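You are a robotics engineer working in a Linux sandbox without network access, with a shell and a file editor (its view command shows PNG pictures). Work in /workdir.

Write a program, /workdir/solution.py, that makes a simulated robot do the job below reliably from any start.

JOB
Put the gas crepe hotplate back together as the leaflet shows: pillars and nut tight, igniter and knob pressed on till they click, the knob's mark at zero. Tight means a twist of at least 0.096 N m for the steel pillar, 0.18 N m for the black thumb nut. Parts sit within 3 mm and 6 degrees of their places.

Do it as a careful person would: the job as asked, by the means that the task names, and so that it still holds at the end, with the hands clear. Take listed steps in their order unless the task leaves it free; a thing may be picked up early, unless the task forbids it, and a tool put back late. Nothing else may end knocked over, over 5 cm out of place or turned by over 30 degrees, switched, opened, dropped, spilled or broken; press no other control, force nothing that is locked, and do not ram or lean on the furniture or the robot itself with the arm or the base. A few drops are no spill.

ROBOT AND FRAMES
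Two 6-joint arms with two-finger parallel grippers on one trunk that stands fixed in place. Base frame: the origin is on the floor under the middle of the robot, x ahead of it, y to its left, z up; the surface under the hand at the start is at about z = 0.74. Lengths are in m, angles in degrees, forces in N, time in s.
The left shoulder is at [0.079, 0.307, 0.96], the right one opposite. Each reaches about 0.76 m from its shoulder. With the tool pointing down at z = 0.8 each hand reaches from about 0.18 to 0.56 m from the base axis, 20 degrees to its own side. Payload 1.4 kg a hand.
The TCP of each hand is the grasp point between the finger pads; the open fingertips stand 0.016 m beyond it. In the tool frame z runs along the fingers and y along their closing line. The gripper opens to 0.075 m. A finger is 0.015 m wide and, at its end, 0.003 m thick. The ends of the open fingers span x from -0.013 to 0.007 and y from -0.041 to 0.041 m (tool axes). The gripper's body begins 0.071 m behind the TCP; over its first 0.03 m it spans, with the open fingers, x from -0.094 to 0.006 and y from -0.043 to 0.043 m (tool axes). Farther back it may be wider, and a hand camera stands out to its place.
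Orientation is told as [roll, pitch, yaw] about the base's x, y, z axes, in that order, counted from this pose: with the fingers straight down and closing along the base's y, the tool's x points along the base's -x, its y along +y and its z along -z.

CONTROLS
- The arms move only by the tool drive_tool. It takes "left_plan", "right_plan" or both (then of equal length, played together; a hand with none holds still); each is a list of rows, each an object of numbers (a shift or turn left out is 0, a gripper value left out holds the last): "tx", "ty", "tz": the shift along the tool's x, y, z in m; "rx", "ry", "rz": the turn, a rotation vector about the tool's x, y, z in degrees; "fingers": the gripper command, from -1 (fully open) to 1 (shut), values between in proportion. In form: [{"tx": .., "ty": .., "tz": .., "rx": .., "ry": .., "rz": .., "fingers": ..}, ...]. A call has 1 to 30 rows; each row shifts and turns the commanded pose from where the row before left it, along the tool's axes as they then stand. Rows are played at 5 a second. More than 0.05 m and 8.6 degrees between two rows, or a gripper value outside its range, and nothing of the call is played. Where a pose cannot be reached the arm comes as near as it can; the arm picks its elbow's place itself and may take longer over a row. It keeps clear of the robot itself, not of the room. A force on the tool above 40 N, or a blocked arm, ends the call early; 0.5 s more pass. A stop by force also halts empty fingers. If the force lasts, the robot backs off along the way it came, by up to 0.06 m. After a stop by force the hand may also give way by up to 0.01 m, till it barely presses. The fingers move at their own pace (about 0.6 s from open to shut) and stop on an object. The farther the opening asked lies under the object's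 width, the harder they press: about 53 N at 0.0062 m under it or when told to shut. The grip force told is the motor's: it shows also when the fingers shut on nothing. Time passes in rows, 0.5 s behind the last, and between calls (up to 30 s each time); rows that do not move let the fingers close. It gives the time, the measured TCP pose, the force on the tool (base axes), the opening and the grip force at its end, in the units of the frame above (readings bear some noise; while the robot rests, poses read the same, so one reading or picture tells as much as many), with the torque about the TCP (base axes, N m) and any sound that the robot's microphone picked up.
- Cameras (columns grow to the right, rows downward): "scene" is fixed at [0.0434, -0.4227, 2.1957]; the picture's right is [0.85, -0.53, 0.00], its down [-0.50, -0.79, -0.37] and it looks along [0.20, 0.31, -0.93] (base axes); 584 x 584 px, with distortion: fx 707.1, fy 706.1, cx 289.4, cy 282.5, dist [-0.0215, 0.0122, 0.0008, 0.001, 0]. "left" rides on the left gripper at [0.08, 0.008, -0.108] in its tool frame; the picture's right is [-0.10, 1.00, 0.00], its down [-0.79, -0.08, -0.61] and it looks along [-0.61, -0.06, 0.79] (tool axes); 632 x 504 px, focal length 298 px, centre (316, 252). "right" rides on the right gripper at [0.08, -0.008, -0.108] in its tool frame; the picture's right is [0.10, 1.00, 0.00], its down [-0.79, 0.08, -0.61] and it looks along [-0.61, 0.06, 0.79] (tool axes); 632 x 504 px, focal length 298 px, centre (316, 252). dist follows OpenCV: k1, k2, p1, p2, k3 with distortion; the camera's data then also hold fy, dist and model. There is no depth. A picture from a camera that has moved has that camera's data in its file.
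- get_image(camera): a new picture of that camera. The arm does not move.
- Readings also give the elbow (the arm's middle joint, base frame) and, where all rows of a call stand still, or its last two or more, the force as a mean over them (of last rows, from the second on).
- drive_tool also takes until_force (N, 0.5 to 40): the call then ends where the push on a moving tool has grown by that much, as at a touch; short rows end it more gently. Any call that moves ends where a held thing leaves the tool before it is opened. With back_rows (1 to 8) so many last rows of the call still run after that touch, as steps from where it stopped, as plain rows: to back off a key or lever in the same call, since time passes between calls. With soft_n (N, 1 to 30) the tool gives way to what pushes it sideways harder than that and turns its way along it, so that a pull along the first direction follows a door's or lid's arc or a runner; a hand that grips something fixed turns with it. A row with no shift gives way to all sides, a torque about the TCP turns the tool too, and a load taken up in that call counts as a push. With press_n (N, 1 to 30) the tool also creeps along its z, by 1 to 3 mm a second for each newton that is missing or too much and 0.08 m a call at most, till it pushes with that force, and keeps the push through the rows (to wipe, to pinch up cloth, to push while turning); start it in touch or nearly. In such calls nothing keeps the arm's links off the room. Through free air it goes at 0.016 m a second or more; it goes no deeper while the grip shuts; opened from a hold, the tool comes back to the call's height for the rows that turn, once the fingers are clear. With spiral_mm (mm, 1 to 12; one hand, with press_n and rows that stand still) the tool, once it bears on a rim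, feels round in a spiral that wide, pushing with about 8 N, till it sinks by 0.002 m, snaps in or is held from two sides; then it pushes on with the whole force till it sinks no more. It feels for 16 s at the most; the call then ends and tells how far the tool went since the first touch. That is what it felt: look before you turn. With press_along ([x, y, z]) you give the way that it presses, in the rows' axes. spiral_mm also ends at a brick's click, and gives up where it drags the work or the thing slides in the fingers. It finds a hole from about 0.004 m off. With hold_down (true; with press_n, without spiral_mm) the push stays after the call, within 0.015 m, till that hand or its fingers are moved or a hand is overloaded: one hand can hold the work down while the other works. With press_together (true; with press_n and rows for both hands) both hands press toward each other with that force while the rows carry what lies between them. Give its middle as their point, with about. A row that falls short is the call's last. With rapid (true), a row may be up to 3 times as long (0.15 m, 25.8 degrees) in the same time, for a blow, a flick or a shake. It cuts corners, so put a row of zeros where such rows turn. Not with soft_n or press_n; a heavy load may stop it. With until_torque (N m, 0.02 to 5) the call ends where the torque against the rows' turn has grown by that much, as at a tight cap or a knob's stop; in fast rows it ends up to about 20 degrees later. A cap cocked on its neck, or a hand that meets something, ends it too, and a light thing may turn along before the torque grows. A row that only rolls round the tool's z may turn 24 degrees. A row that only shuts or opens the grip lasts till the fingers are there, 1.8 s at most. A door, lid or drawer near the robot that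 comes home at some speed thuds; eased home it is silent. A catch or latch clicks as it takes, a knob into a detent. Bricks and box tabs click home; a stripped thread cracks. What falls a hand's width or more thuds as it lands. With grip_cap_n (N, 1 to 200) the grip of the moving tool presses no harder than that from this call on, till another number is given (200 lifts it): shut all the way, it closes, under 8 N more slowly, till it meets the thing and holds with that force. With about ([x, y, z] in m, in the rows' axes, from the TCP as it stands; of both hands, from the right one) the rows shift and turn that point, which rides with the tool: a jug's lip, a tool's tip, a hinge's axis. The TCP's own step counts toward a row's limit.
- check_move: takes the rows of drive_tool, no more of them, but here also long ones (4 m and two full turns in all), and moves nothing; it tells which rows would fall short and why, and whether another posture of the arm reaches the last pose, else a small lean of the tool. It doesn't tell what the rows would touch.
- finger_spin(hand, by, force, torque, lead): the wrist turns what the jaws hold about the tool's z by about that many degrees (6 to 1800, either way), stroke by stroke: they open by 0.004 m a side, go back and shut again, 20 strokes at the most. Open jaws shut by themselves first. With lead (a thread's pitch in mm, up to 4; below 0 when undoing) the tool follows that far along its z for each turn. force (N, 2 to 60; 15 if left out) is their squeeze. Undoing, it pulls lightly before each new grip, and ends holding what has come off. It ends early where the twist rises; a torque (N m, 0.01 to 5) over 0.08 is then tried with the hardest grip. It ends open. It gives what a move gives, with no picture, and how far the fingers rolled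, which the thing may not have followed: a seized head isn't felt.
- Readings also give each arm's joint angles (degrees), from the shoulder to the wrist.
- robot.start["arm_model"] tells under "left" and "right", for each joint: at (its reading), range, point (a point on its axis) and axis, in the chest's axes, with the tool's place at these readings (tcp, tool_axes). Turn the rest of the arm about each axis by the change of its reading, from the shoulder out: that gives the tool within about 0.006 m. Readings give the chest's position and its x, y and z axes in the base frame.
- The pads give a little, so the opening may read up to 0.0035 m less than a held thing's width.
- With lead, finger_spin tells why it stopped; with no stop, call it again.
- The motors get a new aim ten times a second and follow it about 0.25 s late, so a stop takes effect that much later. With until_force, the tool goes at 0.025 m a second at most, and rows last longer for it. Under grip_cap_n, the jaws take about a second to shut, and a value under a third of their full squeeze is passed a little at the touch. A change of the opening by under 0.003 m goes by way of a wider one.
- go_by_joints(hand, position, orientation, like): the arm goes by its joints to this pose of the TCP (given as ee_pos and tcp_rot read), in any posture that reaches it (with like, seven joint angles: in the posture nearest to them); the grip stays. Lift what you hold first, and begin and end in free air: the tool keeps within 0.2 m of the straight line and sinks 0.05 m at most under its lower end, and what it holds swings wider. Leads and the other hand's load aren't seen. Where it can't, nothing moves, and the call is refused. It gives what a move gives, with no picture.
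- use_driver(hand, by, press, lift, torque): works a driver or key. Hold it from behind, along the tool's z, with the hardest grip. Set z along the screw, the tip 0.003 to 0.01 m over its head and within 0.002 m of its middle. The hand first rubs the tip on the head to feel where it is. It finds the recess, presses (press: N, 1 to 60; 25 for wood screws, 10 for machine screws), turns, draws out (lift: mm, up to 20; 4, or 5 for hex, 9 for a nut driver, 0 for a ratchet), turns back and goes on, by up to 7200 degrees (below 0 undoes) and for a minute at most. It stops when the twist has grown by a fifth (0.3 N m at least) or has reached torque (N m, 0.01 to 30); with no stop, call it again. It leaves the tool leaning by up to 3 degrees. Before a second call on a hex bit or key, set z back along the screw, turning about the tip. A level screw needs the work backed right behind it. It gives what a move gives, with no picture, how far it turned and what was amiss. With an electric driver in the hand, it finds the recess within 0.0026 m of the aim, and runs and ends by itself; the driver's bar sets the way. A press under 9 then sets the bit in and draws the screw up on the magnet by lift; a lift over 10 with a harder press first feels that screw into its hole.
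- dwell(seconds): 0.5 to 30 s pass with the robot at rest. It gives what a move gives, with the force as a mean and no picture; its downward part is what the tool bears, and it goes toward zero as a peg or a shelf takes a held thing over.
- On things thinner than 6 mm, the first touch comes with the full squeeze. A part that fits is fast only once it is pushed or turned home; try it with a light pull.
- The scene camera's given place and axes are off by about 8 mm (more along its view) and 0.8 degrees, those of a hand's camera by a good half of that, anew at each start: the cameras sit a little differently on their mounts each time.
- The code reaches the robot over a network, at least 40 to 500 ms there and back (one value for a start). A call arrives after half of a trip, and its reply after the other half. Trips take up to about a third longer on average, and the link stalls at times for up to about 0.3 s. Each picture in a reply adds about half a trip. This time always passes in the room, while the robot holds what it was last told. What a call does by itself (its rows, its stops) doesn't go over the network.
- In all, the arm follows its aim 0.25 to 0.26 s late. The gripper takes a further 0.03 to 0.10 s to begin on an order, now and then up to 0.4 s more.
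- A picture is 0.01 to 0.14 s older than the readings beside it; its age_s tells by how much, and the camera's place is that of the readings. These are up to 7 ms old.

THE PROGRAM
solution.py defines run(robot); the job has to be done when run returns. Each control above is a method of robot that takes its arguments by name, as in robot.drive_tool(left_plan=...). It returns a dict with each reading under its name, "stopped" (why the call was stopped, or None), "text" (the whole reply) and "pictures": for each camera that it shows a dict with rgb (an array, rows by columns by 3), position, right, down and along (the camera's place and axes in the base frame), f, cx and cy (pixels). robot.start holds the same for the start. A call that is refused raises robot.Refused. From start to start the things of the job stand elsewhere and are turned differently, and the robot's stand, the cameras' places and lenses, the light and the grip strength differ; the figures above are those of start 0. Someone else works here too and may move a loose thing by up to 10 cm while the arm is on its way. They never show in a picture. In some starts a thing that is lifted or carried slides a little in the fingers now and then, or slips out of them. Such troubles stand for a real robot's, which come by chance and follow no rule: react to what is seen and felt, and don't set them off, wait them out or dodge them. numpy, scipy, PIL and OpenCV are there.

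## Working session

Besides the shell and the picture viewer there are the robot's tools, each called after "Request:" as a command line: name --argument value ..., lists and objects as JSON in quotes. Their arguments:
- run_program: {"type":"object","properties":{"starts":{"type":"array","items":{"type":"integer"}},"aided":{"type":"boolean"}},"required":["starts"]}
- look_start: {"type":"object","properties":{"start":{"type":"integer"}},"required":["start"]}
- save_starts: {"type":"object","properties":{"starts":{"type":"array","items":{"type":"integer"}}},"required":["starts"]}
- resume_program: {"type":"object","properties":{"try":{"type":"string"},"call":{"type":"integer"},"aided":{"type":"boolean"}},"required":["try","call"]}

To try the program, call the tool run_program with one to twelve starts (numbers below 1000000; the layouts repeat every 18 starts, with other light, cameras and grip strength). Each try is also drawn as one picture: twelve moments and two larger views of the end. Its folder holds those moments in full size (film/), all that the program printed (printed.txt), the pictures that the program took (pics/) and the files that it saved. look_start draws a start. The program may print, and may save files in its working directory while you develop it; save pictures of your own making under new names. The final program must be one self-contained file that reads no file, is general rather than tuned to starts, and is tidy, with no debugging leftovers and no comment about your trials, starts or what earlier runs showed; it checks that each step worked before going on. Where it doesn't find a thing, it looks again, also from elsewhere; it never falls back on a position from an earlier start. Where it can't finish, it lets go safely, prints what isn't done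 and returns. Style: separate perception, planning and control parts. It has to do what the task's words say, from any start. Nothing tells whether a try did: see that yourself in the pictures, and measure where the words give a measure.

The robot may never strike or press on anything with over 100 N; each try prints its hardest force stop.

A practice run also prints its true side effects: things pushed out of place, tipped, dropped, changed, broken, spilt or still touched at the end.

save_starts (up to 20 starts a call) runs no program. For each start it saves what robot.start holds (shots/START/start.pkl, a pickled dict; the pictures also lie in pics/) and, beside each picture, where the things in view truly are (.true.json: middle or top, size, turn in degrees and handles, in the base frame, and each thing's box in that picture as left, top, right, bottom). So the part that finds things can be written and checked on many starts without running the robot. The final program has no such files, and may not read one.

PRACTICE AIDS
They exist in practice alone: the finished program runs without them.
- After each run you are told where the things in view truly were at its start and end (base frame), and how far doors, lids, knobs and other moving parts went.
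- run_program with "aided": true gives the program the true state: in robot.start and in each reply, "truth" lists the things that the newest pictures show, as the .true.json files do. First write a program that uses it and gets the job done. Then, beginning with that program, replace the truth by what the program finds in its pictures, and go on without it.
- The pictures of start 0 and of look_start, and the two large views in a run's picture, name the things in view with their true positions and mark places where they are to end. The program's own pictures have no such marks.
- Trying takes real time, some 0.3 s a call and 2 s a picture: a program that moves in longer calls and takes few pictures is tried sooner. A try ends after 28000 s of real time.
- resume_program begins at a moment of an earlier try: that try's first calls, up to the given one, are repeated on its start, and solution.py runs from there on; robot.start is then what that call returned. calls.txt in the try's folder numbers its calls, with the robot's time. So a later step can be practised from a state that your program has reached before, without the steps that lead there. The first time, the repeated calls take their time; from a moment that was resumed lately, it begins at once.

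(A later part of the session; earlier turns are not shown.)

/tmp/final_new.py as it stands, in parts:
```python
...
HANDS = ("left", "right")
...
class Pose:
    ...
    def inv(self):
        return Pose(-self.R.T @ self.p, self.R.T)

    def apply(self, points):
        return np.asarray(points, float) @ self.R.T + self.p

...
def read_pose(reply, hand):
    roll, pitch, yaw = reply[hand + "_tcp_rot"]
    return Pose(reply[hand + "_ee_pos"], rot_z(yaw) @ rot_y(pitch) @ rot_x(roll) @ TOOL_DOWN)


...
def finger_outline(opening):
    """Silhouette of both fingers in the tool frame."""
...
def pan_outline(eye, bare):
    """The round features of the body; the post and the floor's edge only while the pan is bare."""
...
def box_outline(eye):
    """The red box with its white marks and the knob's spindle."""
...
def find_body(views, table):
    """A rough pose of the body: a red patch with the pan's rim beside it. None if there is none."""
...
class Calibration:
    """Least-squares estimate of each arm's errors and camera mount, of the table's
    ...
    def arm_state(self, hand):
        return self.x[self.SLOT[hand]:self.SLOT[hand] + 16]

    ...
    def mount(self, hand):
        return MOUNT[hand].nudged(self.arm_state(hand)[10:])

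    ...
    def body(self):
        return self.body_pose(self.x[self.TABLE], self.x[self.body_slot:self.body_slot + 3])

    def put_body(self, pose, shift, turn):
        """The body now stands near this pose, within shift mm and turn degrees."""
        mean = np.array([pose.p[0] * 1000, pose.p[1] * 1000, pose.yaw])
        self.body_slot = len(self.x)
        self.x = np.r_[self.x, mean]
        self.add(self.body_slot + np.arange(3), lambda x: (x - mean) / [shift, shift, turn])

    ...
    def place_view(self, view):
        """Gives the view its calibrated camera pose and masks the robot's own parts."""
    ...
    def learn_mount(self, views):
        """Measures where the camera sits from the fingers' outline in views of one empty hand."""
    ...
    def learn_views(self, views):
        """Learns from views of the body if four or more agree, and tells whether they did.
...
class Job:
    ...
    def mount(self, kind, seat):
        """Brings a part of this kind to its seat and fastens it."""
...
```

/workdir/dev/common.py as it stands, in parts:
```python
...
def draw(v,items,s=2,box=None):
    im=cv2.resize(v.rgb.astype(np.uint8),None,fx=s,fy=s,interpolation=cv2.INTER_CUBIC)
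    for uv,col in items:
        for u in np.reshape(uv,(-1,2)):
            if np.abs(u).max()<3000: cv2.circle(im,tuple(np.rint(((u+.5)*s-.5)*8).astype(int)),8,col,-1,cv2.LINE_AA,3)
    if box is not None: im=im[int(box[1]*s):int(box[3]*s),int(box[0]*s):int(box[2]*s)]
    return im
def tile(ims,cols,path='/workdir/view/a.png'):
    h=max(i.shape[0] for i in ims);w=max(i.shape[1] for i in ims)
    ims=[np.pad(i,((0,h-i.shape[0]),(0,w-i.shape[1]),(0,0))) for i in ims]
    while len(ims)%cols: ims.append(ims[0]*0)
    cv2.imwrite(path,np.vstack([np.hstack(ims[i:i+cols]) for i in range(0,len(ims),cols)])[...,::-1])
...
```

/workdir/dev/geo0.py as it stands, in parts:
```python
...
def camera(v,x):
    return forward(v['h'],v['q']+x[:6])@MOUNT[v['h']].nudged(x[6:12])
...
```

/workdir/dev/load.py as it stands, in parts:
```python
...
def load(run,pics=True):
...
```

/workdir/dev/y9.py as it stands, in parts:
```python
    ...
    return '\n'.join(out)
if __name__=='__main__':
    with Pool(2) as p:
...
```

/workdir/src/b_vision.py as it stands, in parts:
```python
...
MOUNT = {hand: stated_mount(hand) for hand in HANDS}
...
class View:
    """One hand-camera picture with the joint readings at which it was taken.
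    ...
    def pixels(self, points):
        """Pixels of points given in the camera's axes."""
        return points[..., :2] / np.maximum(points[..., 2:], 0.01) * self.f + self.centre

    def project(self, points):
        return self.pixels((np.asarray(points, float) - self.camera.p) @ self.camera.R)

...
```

```bash
cd /workdir; cat src/m_motion.py; cat src/k_space.py; cat dev/common.py | head -60
```

```text
# ======================================================================================
# Control: moving the arms
# ======================================================================================

ROW_SHIFT, ROW_TURN, ROW_JOINT, ROWS_PER_CALL = 0.045, 8.4, 10.0, 30
ROW_KEYS = ("tx", "ty", "tz", "rx", "ry", "rz")
STIFFNESS = np.radians([80.0, 80.0, 80.0, 10.0, 10.0, 10.0])
DITHER = np.array([0.3, 0.8, -0.7, 0.6, 0.6, 0.5])


class Setback(Exception):
    """A step did not work out; it may be tried again."""


class Short(Setback):
    """An arm did not get as far as it was told to."""


class Blocked(Setback):
    """No free way was found, and nothing has moved."""


class Missing(Setback):
    """A long search did not turn up a part that can be reached."""


def fingers_for(opening):
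    return float(np.clip(1 - 2 * opening / MAX_OPENING, -1, 1))


def strain(hand, q, force, point):
    """How far beyond q the joints must aim to exert a force at a point (tool frame), in degrees."""
    here = forward(hand, q).apply(point)
    levers = np.array([forward(hand, q + d).apply(point) - here for d in np.eye(6) * 0.01]) / math.radians(0.01)
    return levers @ force / STIFFNESS


class Arm:
    """One arm. All poses given to it and told by it are true ones, corrected by the calibration.

    The joints stick within a few tenths of a degree of their aim. A fading dither leaves them in
    the middle of that play, where the readings also tell where the aim is."""

    def __init__(self, robot, hand, calibration):
        self.robot, self.hand, self.calibration = robot, hand, calibration
        self.load, self.drift, self.sounds = None, Pose(), ""
        camera = View(robot.start["pictures"][hand], hand, 0.0).camera
        offset = camera.p - (read_pose(robot.start, hand) @ MOUNT[hand]).p
        self.advance = offset @ camera.R[:, 2]
        self.bias = offset - self.advance * camera.R[:, 2]
        self.absorb(robot.start)
        self.aim = self.q

    def absorb(self, reply):
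        self.reply = reply  #DBG
        self.q = inverse(self.hand, read_pose(reply, self.hand).shifted(self.bias))
        self.opening, self.squeezing = reply[self.hand + "_width"], reply[self.hand + "_gripper_force"] > 5
        self.sounds += str(reply.get("heard", ""))
        return reply

    @property
    def linkage(self):
        return self.calibration.linkage(self.hand, self.drift)

    @property
    def pose(self):
        return self.linkage.pose(self.q)

    def rows(self, joints, shift=ROW_SHIFT, turn=ROW_TURN):
        """Rows that lead the aim through these joint angles; the aim is taken to follow them."""
        rows = []
        for goal in map(self.linkage.clamped, joints):
            for count in itertools.count(1 + int(np.abs(goal - self.aim).max() / ROW_JOINT)):
                chain = [forward(self.hand, self.aim + (goal - self.aim) * k / count) for k in range(count + 1)]
                steps = [a.inv() @ b for a, b in zip(chain, chain[1:])]
                if all(length(step.p) <= shift and length(vec_of(step.R)) <= turn for step in steps):
                    break
            rows += [dict(zip(ROW_KEYS, map(float, np.r_[step.p, vec_of(step.R)]))) for step in steps]
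            self.aim = goal
        return rows

    def play(self, rows, **options):
        for first in range(0, len(rows), ROWS_PER_CALL):
            try:
                reply = self.absorb(self.robot.drive_tool(**{self.hand + "_plan": rows[first:first + ROWS_PER_CALL]}, **options))
            except self.robot.Refused as refusal:
                reply = {"stopped": str(refusal)}
            short = [reply[key] for key in reply if "out of reach" in key]
            if reply["stopped"] or short:
                ends = JOINT_RANGE[range(6), np.argmin(np.abs(JOINT_RANGE.T - self.q), 0)]
                self.aim = np.where([f"joint {k + 1} at its end" in str(short) and abs(ends[k] - self.q[k]) < 15 for k in range(6)], ends, self.q)
                raise (Setback if reply["stopped"] else Short)(f"the {self.hand} arm stopped: {reply['stopped'] or short[0]}")

    def joints(self, poses):
        linkage = self.linkage
        return [self.loaded(linkage.joints(pose)) for pose in poses]

    def loaded(self, q):
        return q if self.load is None else q + strain(self.hand, q, *self.load)

    def move(self, *poses, opening=None, shift=ROW_SHIFT, turn=ROW_TURN, rest=0, **options):
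        """Moves through these poses. Before a rest it slows down, so that the arm is not left swinging."""
        joints = self.joints(poses)
        if rest:
            last = joints[-1] - [self.aim, *joints][-2]
            joints[-1:] = [joints[-1] - last * share * 4 / max(np.abs(last).max(), 4) for share in (1.0, 0.35, 0.0)]
        rows = self.rows(joints, shift, turn) + [{} for _ in range(rest)]
        if opening is not None:
            rows[0]["fingers"] = fingers_for(opening)
        self.play(rows, **options)

    @staticmethod
    def steadiness(q):
        """The nearer the elbow is to straight, the less sure are its readings, and the sooner a shake reads as a force."""
        return np.clip((q[2] - FOREARM_BEND) / 34, 0.3, 1)

    def dither(self, q):
        return DITHER * [1, self.steadiness(q), self.steadiness(q), 1, 1, 1]

    def settle(self, *poses, within=0.9, tries=3, shake=1.0, opening=None, **pace):
        """Moves in free air through these poses and brings the tool exactly to the last."""
        joints = self.joints(poses)
        for attempt in range(tries):
            dither = self.dither(joints[-1]) * shake
            fading = [joints[-1] + dither * size * (-1) ** k for k, size in enumerate(np.linspace(1, 0.25, 8))]
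            rows = self.rows(joints, **pace) + self.rows(fading + joints[-1:])
            if opening is not None:
                rows[0]["fingers"], opening = fingers_for(opening), None
            self.play(rows)
            self.aim, joints = self.aim + (self.loaded(self.q) - self.aim) * (0.6 if attempt else 0.9), joints[-1:]
            if length(poses[-1].minus(self.pose) * [1, 1, 0.4, 1, 1, 0.5]) < within:
                break

    def creep(self, *poses, shake=0.6, rest=0, **options):
        """A slow move through close poses; a steady dither keeps the joints from sticking."""
        joints = self.joints(poses)
        shaken = [q + self.dither(q) * shake * (-1) ** k for k, q in enumerate(joints)]
        self.play(self.rows(shaken + joints[-1:]) + [{} for _ in range(rest)], **options)

    def turn(self, *poses, torque):
        """Turns what the fingers hold through these poses. Tells whether it resisted with this torque."""
        try:
            self.move(*poses, until_torque=torque)
        except Setback as stop:
            dbg("turn stop", str(stop)[22:80])  #DBG
            if self.opening < 0.003 or not any(words in str(stop) for words in ("torque grew", "left the tool")):
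                raise
            return True
        return False

    def regrip(self, *poses, opening, force):
        """Opens the fingers, moves through these poses and shuts them again."""
        self.play([{"fingers": fingers_for(opening)}] + self.rows(self.joints(poses)) + [{}, {}, {"fingers": 1.0}], grip_cap_n=force)

    def twist(self, point):  #DBG
        force, moment = (np.array(self.reply[self.hand + key]) for key in ("_wrist_force", "_moment"))  #DBG
        return float((moment + np.cross(self.pose.p - point, force))[2])  #DBG

    def relax(self):
        """Takes all strain off the tool where it is."""
        self.load = None
        self.play(self.rows([self.q], shift=0.004))

    def grip(self, force):
        with contextlib.suppress(Short):
            self.play([{"fingers": 1.0}], grip_cap_n=force)

    def open(self, opening):
        with contextlib.suppress(Short):
            self.play([{"fingers": fingers_for(opening)}])

    def picture(self):
        """A picture taken at rest. The camera's stated place also shows the small bias that the readings have."""
        earlier = np.full(3, math.inf)
        for retakes_left in (2, 1, 0):
            reply = self.robot.get_image(camera=self.hand)
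            self.sounds += str(reply.get("heard", ""))
            view = View(reply["pictures"][self.hand], self.hand, self.opening, self.advance)
            shift = forward(self.hand, view.q).p - forward(self.hand, self.q).p
            repeated = length(shift - earlier) < 0.0004
            if repeated or (length(shift) < 0.0015 and np.abs(view.q - self.q).max() * self.steadiness(self.q) < 0.5):
                self.bias = self.bias + (0.6 if repeated else 0.3) * shift
                break
            dbg("retake", shift * 1000, view.q - self.q)  #DBG
            earlier = shift
            if retakes_left:
                self.play([{}])
        self.q = view.q
        self.calibration.place_view(view)
        view.camera = self.drift @ view.camera
        return view
# ======================================================================================
# Planning: free space, paths and places to look from
# ======================================================================================

FAR, OWN_MARGIN, LEAST_BEND = 0.03, 0.02, 34.0
SIGHT_LINE = np.array([-math.sin(math.radians(20)), 0.0, math.cos(math.radians(20))])


def finger_balls():
    """Balls (x, y, z, radius) that fill one finger, y counted from its pad."""
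    balls = []
    for z, rear, thickness in ((16, 12, 3), (9, 17, 3.6), (1, 22, 4.6), (-9, 29, 6), (-20, 36, 9.5), (-33, 45, 14), (-48, 69, 19), (-64, 88, 23)):
        r = thickness / 2
        front, back = 6 - 0.04 * z - r, r - rear
        balls += [(x, r, z, r) for x in np.linspace(back, front, 2 + int((front - back) / max(7, thickness)))]
    return np.array(balls) / 1000


def hand_balls():
    """Balls that fill the gripper's body, its rail, the camera on its bracket and the wrist."""
    balls = [(x, y, z, 18) for x in (-76, -55, -33, -12) for y in (-25, 0, 25) for z in (-89, -115, -140)]
    balls += [(x, y, -84, 13) for x in (-70, -45, -20, 0) for y in (-52, 52)]
    balls += [(x, y, z, 12) for x, z in ((83, -112), (70, -126)) for y in (-18, -6, 6, 18)]
    balls += [(48, 0, -135, 14), (24, 0, -140, 16), (-44, 0, -170, 40), (-44, 0, -215, 40)]
    return np.array(balls) / 1000


FINGER_BALLS, HAND_BALLS = finger_balls(), hand_balls()


def gripper_balls(opening, shut=None):
    """Balls that fill a hand, and the room that the broad parts of its fingers take once they are shut to a width."""
    finger = FINGER_BALLS + [0, opening / 2, 0, 0]
    if shut is not None:
        finger = np.r_[finger, FINGER_BALLS[FINGER_BALLS[:, 2] < 0] + [0, shut / 2, 0, 0]]
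    return np.concatenate([finger, finger * [1, -1, 1, 1], HAND_BALLS])


def load_balls(kind, in_tool):
    """Balls round a held thing, in the tool's frame."""
    if isinstance(kind, Turned):
        points, radius = np.outer(np.linspace(0.005, kind.height - 0.005, 5), UP), kind.radius
    else:
        points, radius = np.array([bearing(a) * r * kind.radius for a in range(0, 360, 12) for r in (0.3, 0.6, 0.95)]), 0.008
    return np.c_[in_tool.apply(points), np.full(len(points), radius)]


def rest_pose(hand):
    yaw = 40 * SIDE[hand]
    return Pose(arm_base(hand) + bearing(yaw) * 0.24 + UP * 0.02, tool_axes(yaw))


# What each hand can meet of the robot itself: the deck, the upper arms, and the other hand at rest.
DECK = Block(*DECK_CORNERS)
OWN_PARTS = {hand: [DECK, Drum(0.1, 0.96, 1.3, rest_pose(OTHER[hand]).p)] + [Drum(0.06, 0.86, 1.3, arm_base(side)) for side in HANDS]
             for hand in HANDS}


def own_gaps(hand, balls, poses):
    """For each pose, how far these balls are outside the margin that the robot keeps from itself."""
    points = np.array([pose.apply(balls[:, :3]) for pose in poses])
    gaps, near = np.full(len(poses), FAR), points[..., 0].min(1) < 0.4
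    if near.any():
        gaps[near] = (np.min([solid.distance(points[near]) for solid in OWN_PARTS[hand]], 0) - balls[:, 3]).min(1) - OWN_MARGIN
    return gaps


def hand_guards(hand, tool):
    """Upright drums round a hand at this pose and round its forearm, as obstacles for the other hand."""
    wrist = tool.apply([-0.044, 0.0, -0.2])
    drums = [(tool.p, 0.035), (tool.apply([-0.045, 0.0, -0.1]), 0.085), (tool.apply([0.07, 0.0, -0.115]), 0.05),
             (wrist, 0.08), (0.6 * wrist + 0.4 * arm_base(hand), 0.08)]
    return [Thing(Kind("hand", [Drum(radius, 0.0, 0.45)]), Pose(point - UP * 0.6 * radius)) for point, radius in drums]


class Space:
    """The table and the things on it, as obstacles, and the hands' poses that have met with trouble."""

    def __init__(self, table, things, shunned=()):
        self.table, self.things, self.shunned = table, list(things), shunned

    def without(self, *things):
        return Space(self.table, [t for t in self.things if t not in things], self.shunned)

    def troubles(self, hand, pose):
        return sum(who == hand and length(other.p - pose.p) < 0.1 and np.trace(other.R.T @ pose.R) > 2.85 for who, other in self.shunned)

    def gaps(self, balls, poses):
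        """For each pose, the least gap of these balls to the things, and that to the table."""
        points = np.array([pose.apply(balls[:, :3]) for pose in poses])
        radii = np.broadcast_to(balls[:, 3], points.shape[:2])
        gaps, above = np.full(radii.shape, FAR), points[..., 2] - radii - self.table
        for thing in self.things:
            if thing.pose.tilt < 45:
                near = ((above < thing.pose.p[2] - self.table + thing.kind.height + thing.kind.radius * thing.pose.tilt / 57 + FAR)
                        & (np.hypot(*np.moveaxis(points[..., :2] - thing.pose.p[:2], -1, 0)) - radii < thing.kind.radius + FAR))
            else:
                near = np.linalg.norm(points - thing.middle, axis=-1) - radii < thing.kind.height + FAR
            if near.any():
                gaps[near] = np.minimum(gaps[near], thing.distance(points[near]) - radii[near])
        return gaps.min(1), above.min(1)

    def clearance(self, balls, poses):
        return float(np.min(self.gaps(balls, poses)))


def within_reach(linkage, pose, anchor=None):
    """The pose, leaned as far as the wrist needs, drawn in as far as the elbow needs and pushed out from the robot's own parts.

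    No more is asked of it than holds for the anchor, a pose from which it was raised."""
    hand, balls = linkage.hand, gripper_balls(0.04)
    bend = min(LEAST_BEND, linkage.joints(anchor)[2] - 0.1) if anchor else LEAST_BEND
    gap = min(0.0, own_gaps(hand, balls, [anchor])[0] - 1e-4) if anchor else 0.0
    for _ in range(150):
        q = linkage.joints(pose)
        if q[3] > linkage.limits(q)[1][3] - 0.8:
            pose = leaned_out(hand, pose, 0.25)
        elif q[2] < bend:
            pose = pose.shifted(outward(hand, pose.p) * -0.001)
        elif own_gaps(hand, balls, [pose])[0] < gap:
            pose = pose.shifted([0.002, 0.0, 0.0])
        else:
            break
    return pose


def between(linkage, first, last):
    """Poses along the straight way in joint space."""
    a, b = linkage.clamped(linkage.joints(first)), linkage.clamped(linkage.joints(last))
    count = 2 + int(np.max(np.abs(b - a) * [1, 1, 1, 0.5, 0.5, 0.3]) / 1.5)
    return [linkage.pose(a + (b - a) * t) for t in np.linspace(0, 1, count)]


def column(linkage, pose, height, step=0.025):
    """Poses from this one up to a height, as straight as the arm allows."""
    rises = np.linspace(0, height - pose.p[2], 2 + int(max(height - pose.p[2], 0) / step))[1:]
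    return [within_reach(linkage, pose.raised(rise), pose if rise < 0.04 else None) for rise in rises if rise > 0.001]


def crossings(linkage, first, last):
    """Ways from one pose to another: the straight one, then ways that swing out from the robot's chest."""
    yield [first, last]
    middle = linkage.pose(linkage.clamped((linkage.joints(first) + linkage.joints(last)) / 2))
    for out in (0.05, 0.1) if middle.p[0] < 0.35 else ():
        yield [first, middle.shifted([out, 0.0, 0.0]), last]


def stays_clear(space, balls, poses):
    """Whether the later poses come no nearer to any thing than the first one is, or than is safe."""
    gaps = space.gaps(balls, poses)[0]
    return gaps.min() > min(gaps[0], 0.006) - 0.003


def plan_path(linkage, start, goal, space, balls, margin=0.018):
    """Up, across and down again, at the lowest height that keeps the margins; it halts at the corners. None if there is no way."""
    best, best_room = None, -math.inf
    for height in min(start.p[2], goal.p[2]) + np.arange(0, 0.3, 0.015):
        up, down = column(linkage, start, height), column(linkage, goal, height)
        if not stays_clear(space, balls, [goal] + down):
            break
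        for way in crossings(linkage, ([start] + up)[-1], ([goal] + down)[-1]):
            poses = [pose for a, b in zip(way, way[1:]) for pose in between(linkage, a, b)]
            own, gap = own_gaps(linkage.hand, balls, poses), space.clearance(balls, poses)
            room = min(gap - margin, own.min() - min(own[0], own[-1], 0.0) + 0.003)
            if room > best_room and gap > 0.004:
                best, best_room = up + up[-1:] + way[1:-1] + down[-1:] + down[::-1] + [goal], room
            if room >= 0:
                return best
    return best


def plan_look(linkage, target, distance, space, earlier=(), steep=1.0, floor=0.0, side=None):
    """A tool pose whose camera sees the target from about that distance, unlike the earlier poses, and if it can from a side."""
    hand, balls, options = linkage.hand, gripper_balls(MAX_OPENING), []
    toward, others = heading(target - arm_base(hand)), [linkage.joints(pose) for pose in earlier]
    leans, turns = (range(-40, 45, 10), range(-75, 76, 15)) if side is None else (range(-60, 45, 10), range(-105, 106, 15))
    for scale, lean, turn in itertools.product((1, 1.25, 1.55, 1.9, 2.4, 3.0), leans, turns):
        R = tool_axes(toward + turn, lean)
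        pose = Pose(target - R @ (SIGHT_LINE * distance * scale + MOUNT[hand].p), R)
        q = linkage.joints(pose)
        if linkage.margin(q) > 5 and q[2] > LEAST_BEND and pose.p[2] > space.table + floor:
            likeness = max((1 - min(length((q - other) * [1, 1, 1, 1, 1, 0.6]) / 55, 1) for other in others), default=0)
            slant = ((lean + 10) / 50) ** 2 if side is None else (angle_between(-R @ SIGHT_LINE, side) / 30) ** 2
            options.append((2 * math.log(scale) + steep * slant + 0.2 * (turn / 75) ** 2 + 3 * likeness, pose))
    for _, pose in sorted(options, key=lambda option: option[0]):
        sight = np.linspace(pose.apply(MOUNT[hand].p), target + [-0.01, 0.0, 0.0], 20)
        if (own_gaps(hand, balls, [pose])[0] > 0.005 and DECK.distance(sight).min() > 0 and space.clearance(balls, [pose]) > 0.025
                and space.clearance(balls, [pose] + column(linkage, pose, space.table + 0.2)) > 0.015):
            return pose
    return None
import sys,glob
for _f in ['head.py']+sorted(x.split('/')[-1] for x in glob.glob('/workdir/src/[a-y]_*.py')):
    exec(compile(open('/workdir/src/'+_f).read(),'/workdir/src/'+_f,'exec'))
from load import load
np.set_printoptions(precision=4,suppress=True,linewidth=170)
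def views(run):
    V=[];w={'left':.075,'right':.075}
    for n,name,kw,r,t in load(run):
        for h in HANDS: w[h]=r.get(h+'_width',w[h])
        if name!='get_image' or kw['camera']=='scene': continue
        h=kw['camera']; v=View(r['pictures'][h],h,w[h]); v.n=n; v.truth=r.get('truth'); V.append(v)
    return V
def draw(v,items,s=2,box=None):
    im=cv2.resize(v.rgb.astype(np.uint8),None,fx=s,fy=s,interpolation=cv2.INTER_CUBIC)
    for uv,col in items:
        for u in np.reshape(uv,(-1,2)):
            if np.abs(u).max()<3000: cv2.circle(im,tuple(np.rint(((u+.5)*s-.5)*8).astype(int)),8,col,-1,cv2.LINE_AA,3)
    if box is not None: im=im[int(box[1]*s):int(box[3]*s),int(box[0]*s):int(box[2]*s)]
    return im
def tile(ims,cols,path='/workdir/view/a.png'):
    h=max(i.shape[0] for i in ims);w=max(i.shape[1] for i in ims)
    ims=[np.pad(i,((0,h-i.shape[0]),(0,w-i.shape[1]),(0,0))) for i in ims]
    while len(ims)%cols: ims.append(ims[0]*0)
    cv2.imwrite(path,np.vstack([np.hstack(ims[i:i+cols]) for i in range(0,len(ims),cols)])[...,::-1])
def ortho_img(v,pose,x0,x1,y0,y1,z,res=.00025):
    """top view: rows = +x downward, cols = +y"""
    X,Y=np.meshgrid(np.arange(x0,x1,res),np.arange(y0,y1,res),indexing='ij')
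    return cv2.remap(v.rgb,np.float32(v.project(pose.apply(np.stack([X,Y,0*X+z],-1)))),None,1)
def plot(curves,xr,yr,size=200):
    im=np.full((size,size,3),255,np.uint8); f=lambda x,y:np.c_[(np.array(x)-xr[0])/(xr[1]-xr[0])*size,(yr[1]-np.array(y))/(yr[1]-yr[0])*size].astype(np.int32)
    cv2.rectangle(im,(0,0),(size-1,size-1),(0,0,0))
    for x,y,c in curves: cv2.polylines(im,[f(x,y)],False,c,1,cv2.LINE_AA)
    return im
def calibrated(run,hands=('left',),count=5):
    V=views(run); C=Calibration(); first=True
    for h in hands:
        W=[v for v in V if v.hand==h][:count]; C.learn_mount(W)
        if first: C.put_body(Pose(find_red_box(W[0],C.table)+[.145,0,0]),15,6); first=False
        for v in W: C.place_view(v); C.sight_body(v); C.solve(True)
    return C
def find_red_box(v,t): return max(red_patches(v,t),key=lambda p:-abs(p[1]))
def dbg(*a,**k): print(*[np.round(np.array(x,float),2).tolist() if isinstance(x,list) else x for x in a])
```

```bash
cd /workdir/dev; sed -n 1,60p ../src/b_vision.py; cat > z1.py <<'EOF'
from common import *
import common
def replay(run):
    L=load(run); st=L[0][3]; w={h:st[h+'_width'] for h in HANDS}; adv={}
    for h in HANDS:
        cam=View(st['pictures'][h],h,0.0).camera; off=cam.p-(read_pose(st,h)@MOUNT[h]).p; adv[h]=off@cam.R[:,2]
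    V=[]; prev=None
    for n,name,kw,r,t in L:
        for h in HANDS: w[h]=r.get(h+'_width',w[h])
        if name=='get_image':
            h=kw['camera']; v=View(r['pictures'][h],h,w[h],adv[h]); v.n=n
            if V and V[-1].hand==h and n-V[-1].n<=2 and np.abs(V[-1].q-v.q).max()<3: V[-1]=v
            else: V.append(v)
    return V
if __name__=='__main__':
    V=replay(sys.argv[1]); print([(v.n,v.hand[0]) for v in V[:40]])
    C=Calibration()
    for v in V: C.place_view(v)
    rough=find_body(V[:2],C.table); print(rough.p,rough.yaw)
    A=[v for v in V[2:] if v.hand=='left'][:5]; B=[v for v in V[2:] if v.hand=='right'][:5]
    print(C.learn_mount(A)); C.put_body(find_body(A[:2],C.table) or rough,15,6); print(C.learn_views(A),C.body.p,C.body.yaw,C.arm_state('left'))
    print(C.learn_mount(B),C.arm_state('right'))
    ims=[]
    for v in B: print(v.q)
    ok=C.learn_views(B); print(ok,C.body.p,C.body.yaw,C.arm_state('right'))
    for v in A+B:
        C.place_view(v); eye=C.body.inv().apply(v.camera.p); o=pan_outline(eye,True)+box_outline(eye)
        fo=finger_outline(v.opening)
        ims.append(draw(v,[(v.project(C.body.apply(o.points)),(0,255,0)),(v.pixels(v.mount.inv().apply(fo.points)),(255,0,255))],1))
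    tile(ims[1:],3)
EOF
python3 z1.py 030_start1010
```

```text
# ======================================================================================
# Perception: pictures, outlines and edge fitting
# ======================================================================================

def nearest_rotation(M):
    u, _, vt = np.linalg.svd(M)
    return u @ vt


def stated_mount(hand):
    """The hand camera in its tool frame, as the robot's data state it."""
    s = SIDE[hand]
    axes = np.array([[-0.0975 * s, 0.99525, 0.0], [-0.78715, -0.0771 * s, -0.612], [-0.6091, -0.0597 * s, 0.7909]])
    return Pose([0.0798, 0.00783 * s, -0.10836 + 0.00023 * s], nearest_rotation(axes.T))


MOUNT = {hand: stated_mount(hand) for hand in HANDS}

# Pictures are held as brightness, red minus blue, and red minus green. An edge style is a
# weight for each of these, and whether the weighted value must fall from inside to outside.
CHANNELS = np.array([[1 / 3, 1 / 3, 1 / 3], [1, 0, -1], [1, -1, 0]], np.float32)
ANY_EDGE = (1.0, 0.8, 0.8, 0)
HUE_EDGE = (0.25, 1.0, 1.0, 0)
BRIGHT_EDGE = (1.0, 0.0, 0.0, 1)
DARK_EDGE = (-1.0, 0.0, 0.0, 1)
BRASS_EDGE = (-0.3, 1.0, 0.0, 1)
RED_EDGE = (-0.3, 0.0, 1.0, 1)
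BLUE_EDGE = (0.0, -1.0, 0.0, 1)
BLUE_HOLE = (0.0, 1.0, 0.0, 1)
GREY_EDGE = (0.0, -1.0, -0.5, 1)


class View:
    """One hand-camera picture with the joint readings at which it was taken.

    The advance is how far the camera is stated to sit ahead of its usual place, along its line of view."""

    def __init__(self, picture, hand, opening, advance=0.0):
        self.hand, self.opening = hand, opening
        self.rgb = np.asarray(picture["rgb"], np.uint8)
        self.height, self.width = self.rgb.shape[:2]
        self.f, self.centre = float(picture["f"]), np.array([picture["cx"], picture["cy"]], float) - 0.5
        axes = nearest_rotation(np.array([picture["right"], picture["down"], picture["along"]], float).T)
        self.camera = Pose(picture["position"], axes)
        self.q = inverse(hand, self.camera @ Pose(-UP * advance) @ MOUNT[hand].inv())
        self.clear = np.ones((self.height, self.width), np.uint8)

    @functools.lru_cache(maxsize=7)
    def channels(self, width):
        """The picture's channels, blurred to suit edges that are sought within so many pixels."""
        image = cv2.transform(np.float32(self.rgb), CHANNELS)
        return cv2.GaussianBlur(image, (0, 0), 0.7 if width <= 1.5 else math.hypot(0.7, width / 3))

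    def pixels(self, points):
        """Pixels of points given in the camera's axes."""
        return points[..., :2] / np.maximum(points[..., 2:], 0.01) * self.f + self.centre

    def project(self, points):
        return self.pixels((np.asarray(points, float) - self.camera.p) @ self.camera.R)

[(1, 'l'), (2, 'r'), (5, 'l'), (7, 'l'), (9, 'l'), (11, 'l'), (13, 'l'), (15, 'l'), (17, 'l'), (19, 'l'), (21, 'l'), (23, 'l'), (25, 'l'), (27, 'l'), (29, 'l'), (31, 'l'), (33, 'l'), (35, 'l'), (38, 'r'), (40, 'r'), (42, 'r'), (44, 'r'), (46, 'r'), (50, 'r'), (52, 'r'), (54, 'r'), (56, 'r'), (58, 'r'), (60, 'r'), (62, 'r'), (64, 'r'), (66, 'r'), (68, 'r'), (70, 'r'), (73, 'l'), (75, 'l'), (77, 'l'), (79, 'l'), (81, 'l'), (83, 'l')]
[ 0.6873 -0.0662  0.74  ] -16.933514498874114
True
learn 0 5 5
True [ 0.6772 -0.0031  0.7387] -6.347150993740797 [ 1.4563  0.0273 -0.151  -3.2222  1.3898 -1.0392  2.1787 -2.5235 -0.2209  0.1537 -6.1148  3.1485  7.9837 -0.5072  0.6104  0.1347]
True [ 0.      0.      0.      0.      0.      0.      0.      0.      0.      0.      8.2271 -1.2441 -5.9922 -0.1005  0.7209  0.2133]
[27.7511 48.066  49.5367 51.7899 90.155   0.8848]
[27.9948 33.4959 84.2899 22.4688 90.3867  1.0153]
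[  6.1414  52.2546  39.9997  68.4099  54.0135 -59.8556]
[ 15.8757  42.7758  68.2252  36.7409  64.8471 -33.7284]
[ 52.0768  24.326   78.4108  51.9308 121.1664  47.7409]
learn 0 3 5
learn 1 2 5
learn 2 1 5
learn 3 4 5
True [ 0.6808 -0.0006  0.7389] -4.302588667944065 [-1.2992  0.1707  0.1801 -0.958   1.9186  1.0557  1.1706  9.3948 -0.3375  0.0469  8.3317 -0.8112 -5.9523  0.2286  1.1949  0.1241]
```

View /workdir/view/a.png

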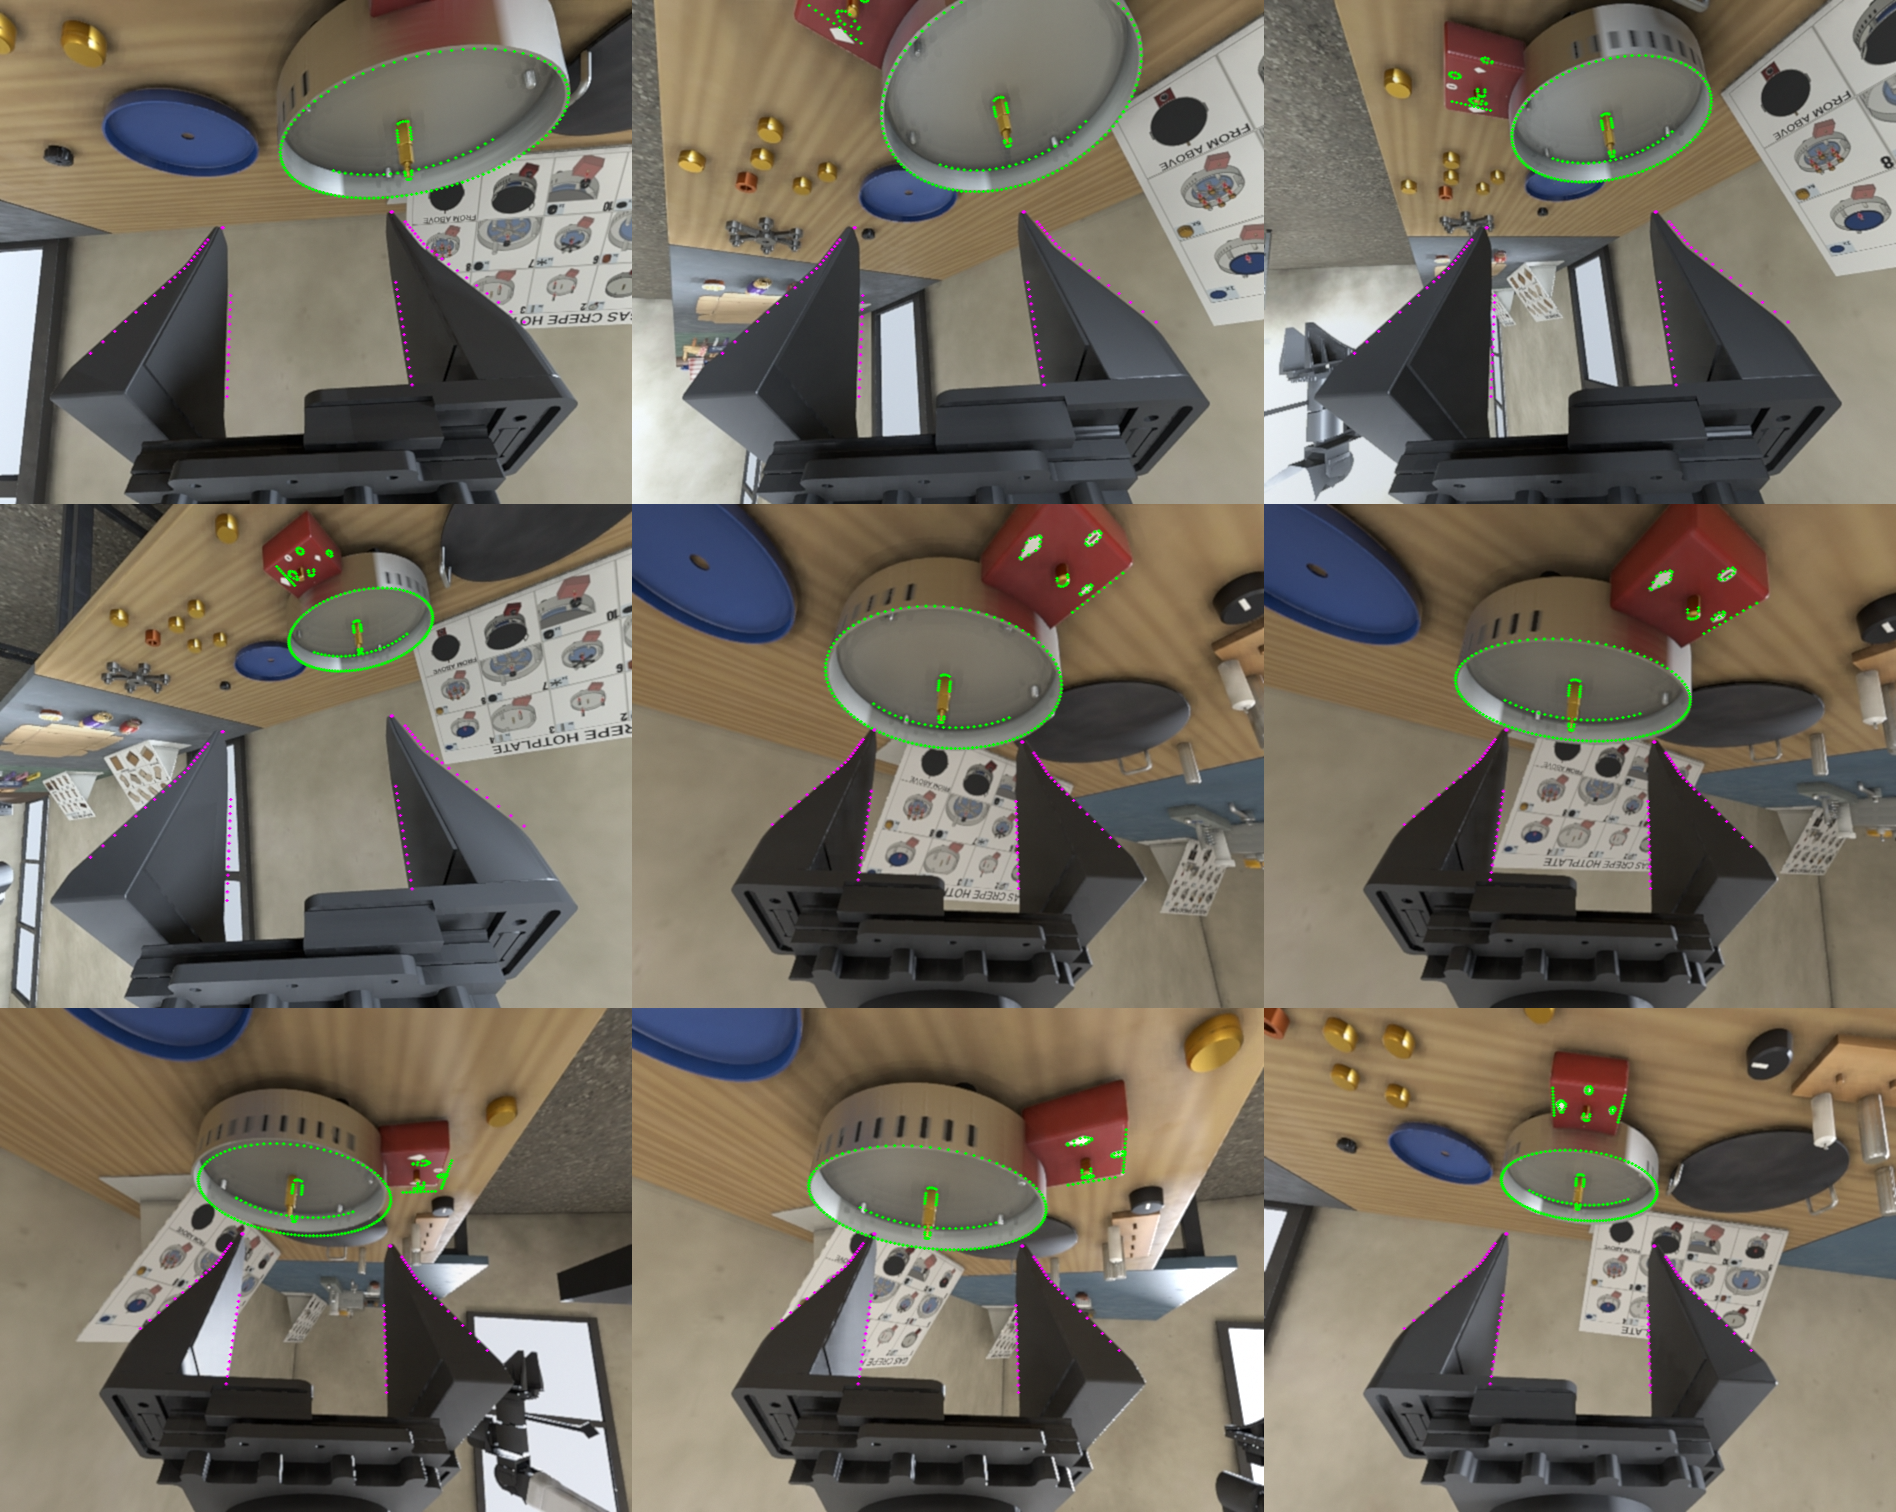

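```bash
cd /workdir/dev; sed -n 60,260p ../src/b_vision.py; grep -n "def find_body" -A32 ../src/*.py; grep -n "def box_outline" -B2 -A25 ../src/c_shapes.py; nproc
```

```text
    def rays(self, uv):
        xy = (np.asarray(uv, float) - self.centre) / self.f
        return np.concatenate([xy, np.ones_like(xy[..., :1])], -1) @ self.camera.R.T

    def on_level(self, uv, z):
        """Where the rays through these pixels meet the level plane at height z."""
        d = self.rays(uv)
        return self.camera.p + d * ((z - self.camera.p[2]) / np.minimum(d[..., 2:], -1e-3))

    def shows(self, uv):
        u, v = np.rint(uv[..., 0]).astype(int), np.rint(uv[..., 1]).astype(int)
        inside = (u > 1) & (v > 1) & (u < self.width - 2) & (v < self.height - 2)
        return inside & (self.clear[np.clip(v, 0, self.height - 1), np.clip(u, 0, self.width - 1)] > 0)

    def sample(self, uv, width=1):
        flat = np.ascontiguousarray(uv, np.float32).reshape(-1, 2)
        count = len(flat)
        flat = np.pad(flat, ((0, -count % 1024 if count else 1024), (0, 0))).reshape(-1, 1024, 2)
        values = cv2.remap(self.channels(max(width, 1.5)), flat, None, cv2.INTER_LINEAR, borderMode=cv2.BORDER_REPLICATE)
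        return values.reshape(-1, 3)[:count].reshape(*uv.shape[:-1], 3)

    def cover(self, points, margin=2):
        """Marks the hull of these points (camera axes) as hidden."""
        hull = cv2.convexHull(np.rint(np.clip(self.pixels(points), -3000, 3000)).astype(np.int32))
        cv2.fillConvexPoly(self.clear, hull, 0)
        cv2.polylines(self.clear, [hull], True, 0, 2 * margin + 1)


class Outline:
    """Edge samples of a shape: points, tangents, outward directions and edge styles."""

    def __init__(self, points, tangents, outward, style):
        self.points = np.asarray(points, float).reshape(-1, 3)
        self.tangents = np.broadcast_to(tangents, self.points.shape)
        self.outward = np.broadcast_to(outward, self.points.shape)
        self.style = np.broadcast_to(np.asarray(style, np.float32), (len(self.points), 4))

    def __add__(self, other):
        return Outline(*(np.concatenate(pair) for pair in zip(self.fields(), other.fields())))

    def __len__(self):
        return len(self.points)

    def fields(self):
        return self.points, self.tangents, self.outward, self.style

    def where(self, keep):
        return Outline(*(field[keep] for field in self.fields()))

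    def moved(self, pose):
        return Outline(pose.apply(self.points), self.tangents @ pose.R.T, self.outward @ pose.R.T, self.style)


def joined(outlines):
    return Outline(*(np.concatenate(fields) for fields in zip(*(o.fields() for o in outlines))))


def circle(radius, z, style, count, start=0.0, end=360.0, centre=(0.0, 0.0)):
    a = np.radians(start + (end - start) * (np.arange(count) + 0.5) / count)
    radial = np.stack([np.cos(a), np.sin(a), 0 * a], 1)
    return Outline(radial * radius + [centre[0], centre[1], z], np.cross(UP, radial), radial, style)


def segment(a, b, outward, style, count):
    a, b = np.asarray(a, float), np.asarray(b, float)
    t = (np.arange(count)[:, None] + 0.5) / count
    return Outline(a + (b - a) * t, unit(b - a), outward, style)


def polygon(corners, z, style, count):
    """A level polygon, its corners listed counter-clockwise."""
    corners = np.c_[corners, np.full(len(corners), z)]
    return joined([segment(a, b, np.cross(b - a, UP), style, count)
                   for a, b in zip(corners, np.roll(corners, -1, 0))])


def facing_arc(eye, radius, centre=(0.0, 0.0)):
    """Heading and half width of the side of an upright cylinder that the eye sees."""
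    d = eye[:2] - np.asarray(centre)
    return heading(d), math.degrees(math.acos(min(1.0, radius / max(length(d), 1e-6))))


def flanks(eye, radius, low, high, style, count, centre=(0.0, 0.0)):
    """The two straight silhouette lines of an upright cylinder."""
    toward, half = facing_arc(eye, radius, centre)
    lines = []
    for n in (bearing(toward - half), bearing(toward + half)):
        foot = n * radius + [centre[0], centre[1], 0]
        lines.append(segment(foot + UP * low, foot + UP * high, n, style, count))
    return joined(lines)


def rod(eye, a, b, radius, style, count):
    """The two silhouette lines of a thin round rod from a to b."""
    a, b = np.asarray(a, float), np.asarray(b, float)
    n = unit(np.cross(b - a, eye - a))
    return joined([segment(a + n * s * radius, b + n * s * radius, n * s, style, count) for s in (-1, 1)])


def edge_normals(view, outline):
    """Pixels and outward picture normals of an outline given in the camera's axes."""
    uv = view.pixels(outline.points)
    along = unit(view.pixels(outline.points + outline.tangents * 1e-4) - uv)
    normal = along[..., ::-1] * [1, -1]
    out = view.pixels(outline.points + unit(outline.outward) * 1e-4) - uv
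    return uv, normal * np.where((normal * out).sum(-1, keepdims=True) < 0, -1, 1)


def edge_strength(step, style):
    """Strength of colour steps (inside minus outside) for each sample's style."""
    weighted = step * style[..., :3]
    return np.where(style[..., 3] > 0, np.maximum(weighted.sum(-1), 0), np.sqrt((weighted ** 2).sum(-1)))


class Edges:
    """Edges found in a view beside the samples of an outline."""

    def __init__(self, view, outline, to_camera, reach):
        seen = outline.moved(to_camera)
        uv, normal = edge_normals(view, seen)
        keep = view.shows(uv) & (seen.points[:, 2] > 0.02)
        uv, normal, style = uv[keep], normal[keep], outline.style[keep]
        steps = np.arange(-reach - 1, reach + 1.01, 0.5)
        line = uv[:, None] + normal[:, None] * steps[:, None]
        side = (normal[:, ::-1] * [1, -1])[:, None] * 1.2
        profile = (view.sample(line) + view.sample(line + side) + view.sample(line - side)) / 3
        strength = edge_strength(profile[:, :-2] - profile[:, 2:], style[:, None]) * view.shows(line[:, 1:-1])
        inner = strength[:, 1:-1]
        peaks = inner * (inner >= strength[:, :-2]) * (inner >= strength[:, 2:])
        best = np.argmax(peaks * np.exp(-0.7 * (steps[2:-2] / reach) ** 2), 1)
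        rows = np.arange(len(uv))
        before, at, after = (strength[rows, best + k] for k in range(3))
        offset = steps[2:-2][best] + 0.25 * np.clip((before - after) / np.minimum(before - 2 * at + after, -1e-6), -1, 1)
        self.view = view
        self.points, self.normal = outline.points[keep], normal
        self.found = uv + normal * offset[:, None]
        self.weight = np.clip((peaks[rows, best] - 1.5) / 5.0, 0, 1)

    def misses(self, to_camera):
        return ((self.view.pixels(to_camera.apply(self.points)) - self.found) * self.normal).sum(1)

    def support(self, to_camera, within=1.0, swell=0.0):
        """How many samples lie on a clear edge."""
        return float((self.weight * (np.abs(self.misses(to_camera) + swell) < within)).sum())


def fit_edges(sights, x, mean, spread, reaches, noise=0.6, swell=lambda x: 0.0):
    """Fits parameters x so that outlines lie on the edges of their views.

    A sight is (view, outline for an eye, camera-from-shape pose for parameters). The prior is
    mean and spread. Returns the parameters, the information of the edges alone, and the number
    of samples that agree and that were in sight."""
    x, spread = np.array(x, float), np.asarray(spread, float)
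    prior = np.diag(1 / spread ** 2)
    for reach in reaches:
        found = [(Edges(view, outline(place(x).inv().p), place(x), reach), place) for view, outline, place in sights]
        weight = np.concatenate([edges.weight for edges, _ in found])

        def misses(at):
            return np.concatenate([edges.misses(place(at)) for edges, place in found]) + swell(at)

        r = misses(x)
        J = np.stack([(misses(x + step) - r) / 0.01 for step in np.eye(len(x)) * 0.01], 1)
        dx = np.zeros(len(x))
        for scale in np.geomspace(reach / 1.5, max(reach / 6, 0.45), 6):
            w = weight / (1 + ((r + J @ dx) / scale) ** 2) ** 2 / max(noise, scale) ** 2
            information = J.T @ (J * w[:, None])
            dx = -np.linalg.solve(information + prior, J.T @ (w * r) + prior @ (x - mean))
        x = x + dx
    agree = sum(edges.support(place(x), 1.0, swell(x)) for edges, place in found)
    return x, information, agree, len(weight)


def edge_score(view, uv, normal, style, width, full):
    """For each sample, 0 to 1: is there an edge within about width pixels? NaN where hidden."""
    step = view.sample(uv - normal * width, width) - view.sample(uv + normal * width, width)
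    return np.where(view.shows(uv), np.minimum(edge_strength(step, style) / full, 1), np.nan)


def placement_scores(view, outline, poses, width, unseen=0.3, full=14.0):
    """Mean edge score of an outline at each of many camera-from-shape poses."""
    if not len(outline):
        return np.zeros(len(poses))
    R, p = np.array([pose.R for pose in poses]), np.array([pose.p for pose in poses])
    seen = SimpleNamespace(points=outline.points @ R.transpose(0, 2, 1) + p[:, None],
                           tangents=outline.tangents @ R.transpose(0, 2, 1),
                           outward=outline.outward @ R.transpose(0, 2, 1))
    uv, normal = edge_normals(view, seen)
    return np.nan_to_num(edge_score(view, uv, normal, outline.style, width, full), nan=unseen).mean(1)

../src/c_shapes.py:110:def find_body(views, table):
../src/c_shapes.py-111-    """A rough pose of the body: a red patch with the pan's rim beside it. None if there is none."""
../src/c_shapes.py-112-    best, best_score = None, 0.4
../src/c_shapes.py-113-    for view in views:
../src/c_shapes.py-114-        for patch in red_patches(view, table):
../src/c_shapes.py-115-            poses = [Pose([*(patch + bearing(yaw) * away + bearing(yaw + 90) * aside)[:2], table], rot_z(yaw))
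../src/c_shapes.py-116-                     for yaw in range(-40, 41, 10) for away in np.arange(0.12, 0.175, 0.006) for aside in np.arange(-0.015, 0.016, 0.006)]
../src/c_shapes.py-117-            rim = circle(PAN_RADIUS, PAN_RIM, GREY_EDGE, 60)
../src/c_shapes.py-118-            scores = placement_scores(view, rim, [view.camera.inv() @ pose for pose in poses], 4)
../src/c_shapes.py-119-            if scores.max() > best_score:
../src/c_shapes.py-120-                centre = poses[int(np.argmax(scores))].p
../src/c_shapes.py-121-                best, best_score = Pose(centre, rot_z(heading(centre - patch))), scores.max()
../src/c_shapes.py-122-    return best
75-
76-
77:def box_outline(eye):
78-    """The red box with its white marks and the knob's spindle."""
79-    ring = circle(1.0, 0.0, BRIGHT_EDGE, 10)
80-    oval = [0.0047, 0.0033, 1.0]
81-    parts = [polygon([(-0.1567, -0.0273), (-0.1505, -0.0323), (-0.1367, -0.0273), (-0.1505, -0.0223)], BOX_TOP, BRIGHT_EDGE, 3),
82-             polygon([(-0.1553, 0.0272), (-0.1512, 0.0242), (-0.1436, 0.0272), (-0.1512, 0.0302)], BOX_TOP, BRIGHT_EDGE, 2),
83-             Outline(ring.points * oval + [-0.1736, 0, BOX_TOP], unit(ring.tangents * oval), ring.outward, BRIGHT_EDGE)]
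84-    if eye[0] > -BOX_FRONT:
85-        parts.append(segment((-BOX_FRONT, -0.032, BOX_TOP), (-BOX_FRONT, 0.032, BOX_TOP), (-1, 0, 0), RED_EDGE, 12))
86-    for s in (-1, 1):
87-        if eye[1] * s < BOX_HALF_WIDTH - 0.005:
88-            y = s * BOX_HALF_WIDTH
89-            parts.append(segment((-0.174, y, BOX_TOP), (-0.13, y, BOX_TOP), (0, s, 0), RED_EDGE, 10))
90-    toward = heading(eye[:2] - SPINDLE)
91-    parts += [flanks(eye, 0.0033, 0.047, 0.052, YELLOW_ON_RED, 2, SPINDLE),
92-              circle(0.0033, SPINDLE_TOP, YELLOW_ON_RED, 5, toward + 110, toward + 250, SPINDLE)]
93-    outline = joined(parts)
94-    return outline.where(~pan_hides(outline.points, eye))
95-
96-
97-def red_patches(view, table):
98-    """Middles of the patches of the box's red in this view, at the height of the box."""
99-    r, g, b = np.moveaxis(cv2.GaussianBlur(np.float32(view.rgb), (0, 0), 1.5) + 4, -1, 0)
100-    red = ((r > 1.55 * g) & (r - g > 18) & (g - b < 0.3 * (r - g)) & (view.clear > 0)).astype(np.uint8)
101-    count, labels = cv2.connectedComponents(cv2.morphologyEx(red, cv2.MORPH_OPEN, np.ones((5, 5), np.uint8)))
102-    for label in range(1, count):
2
```

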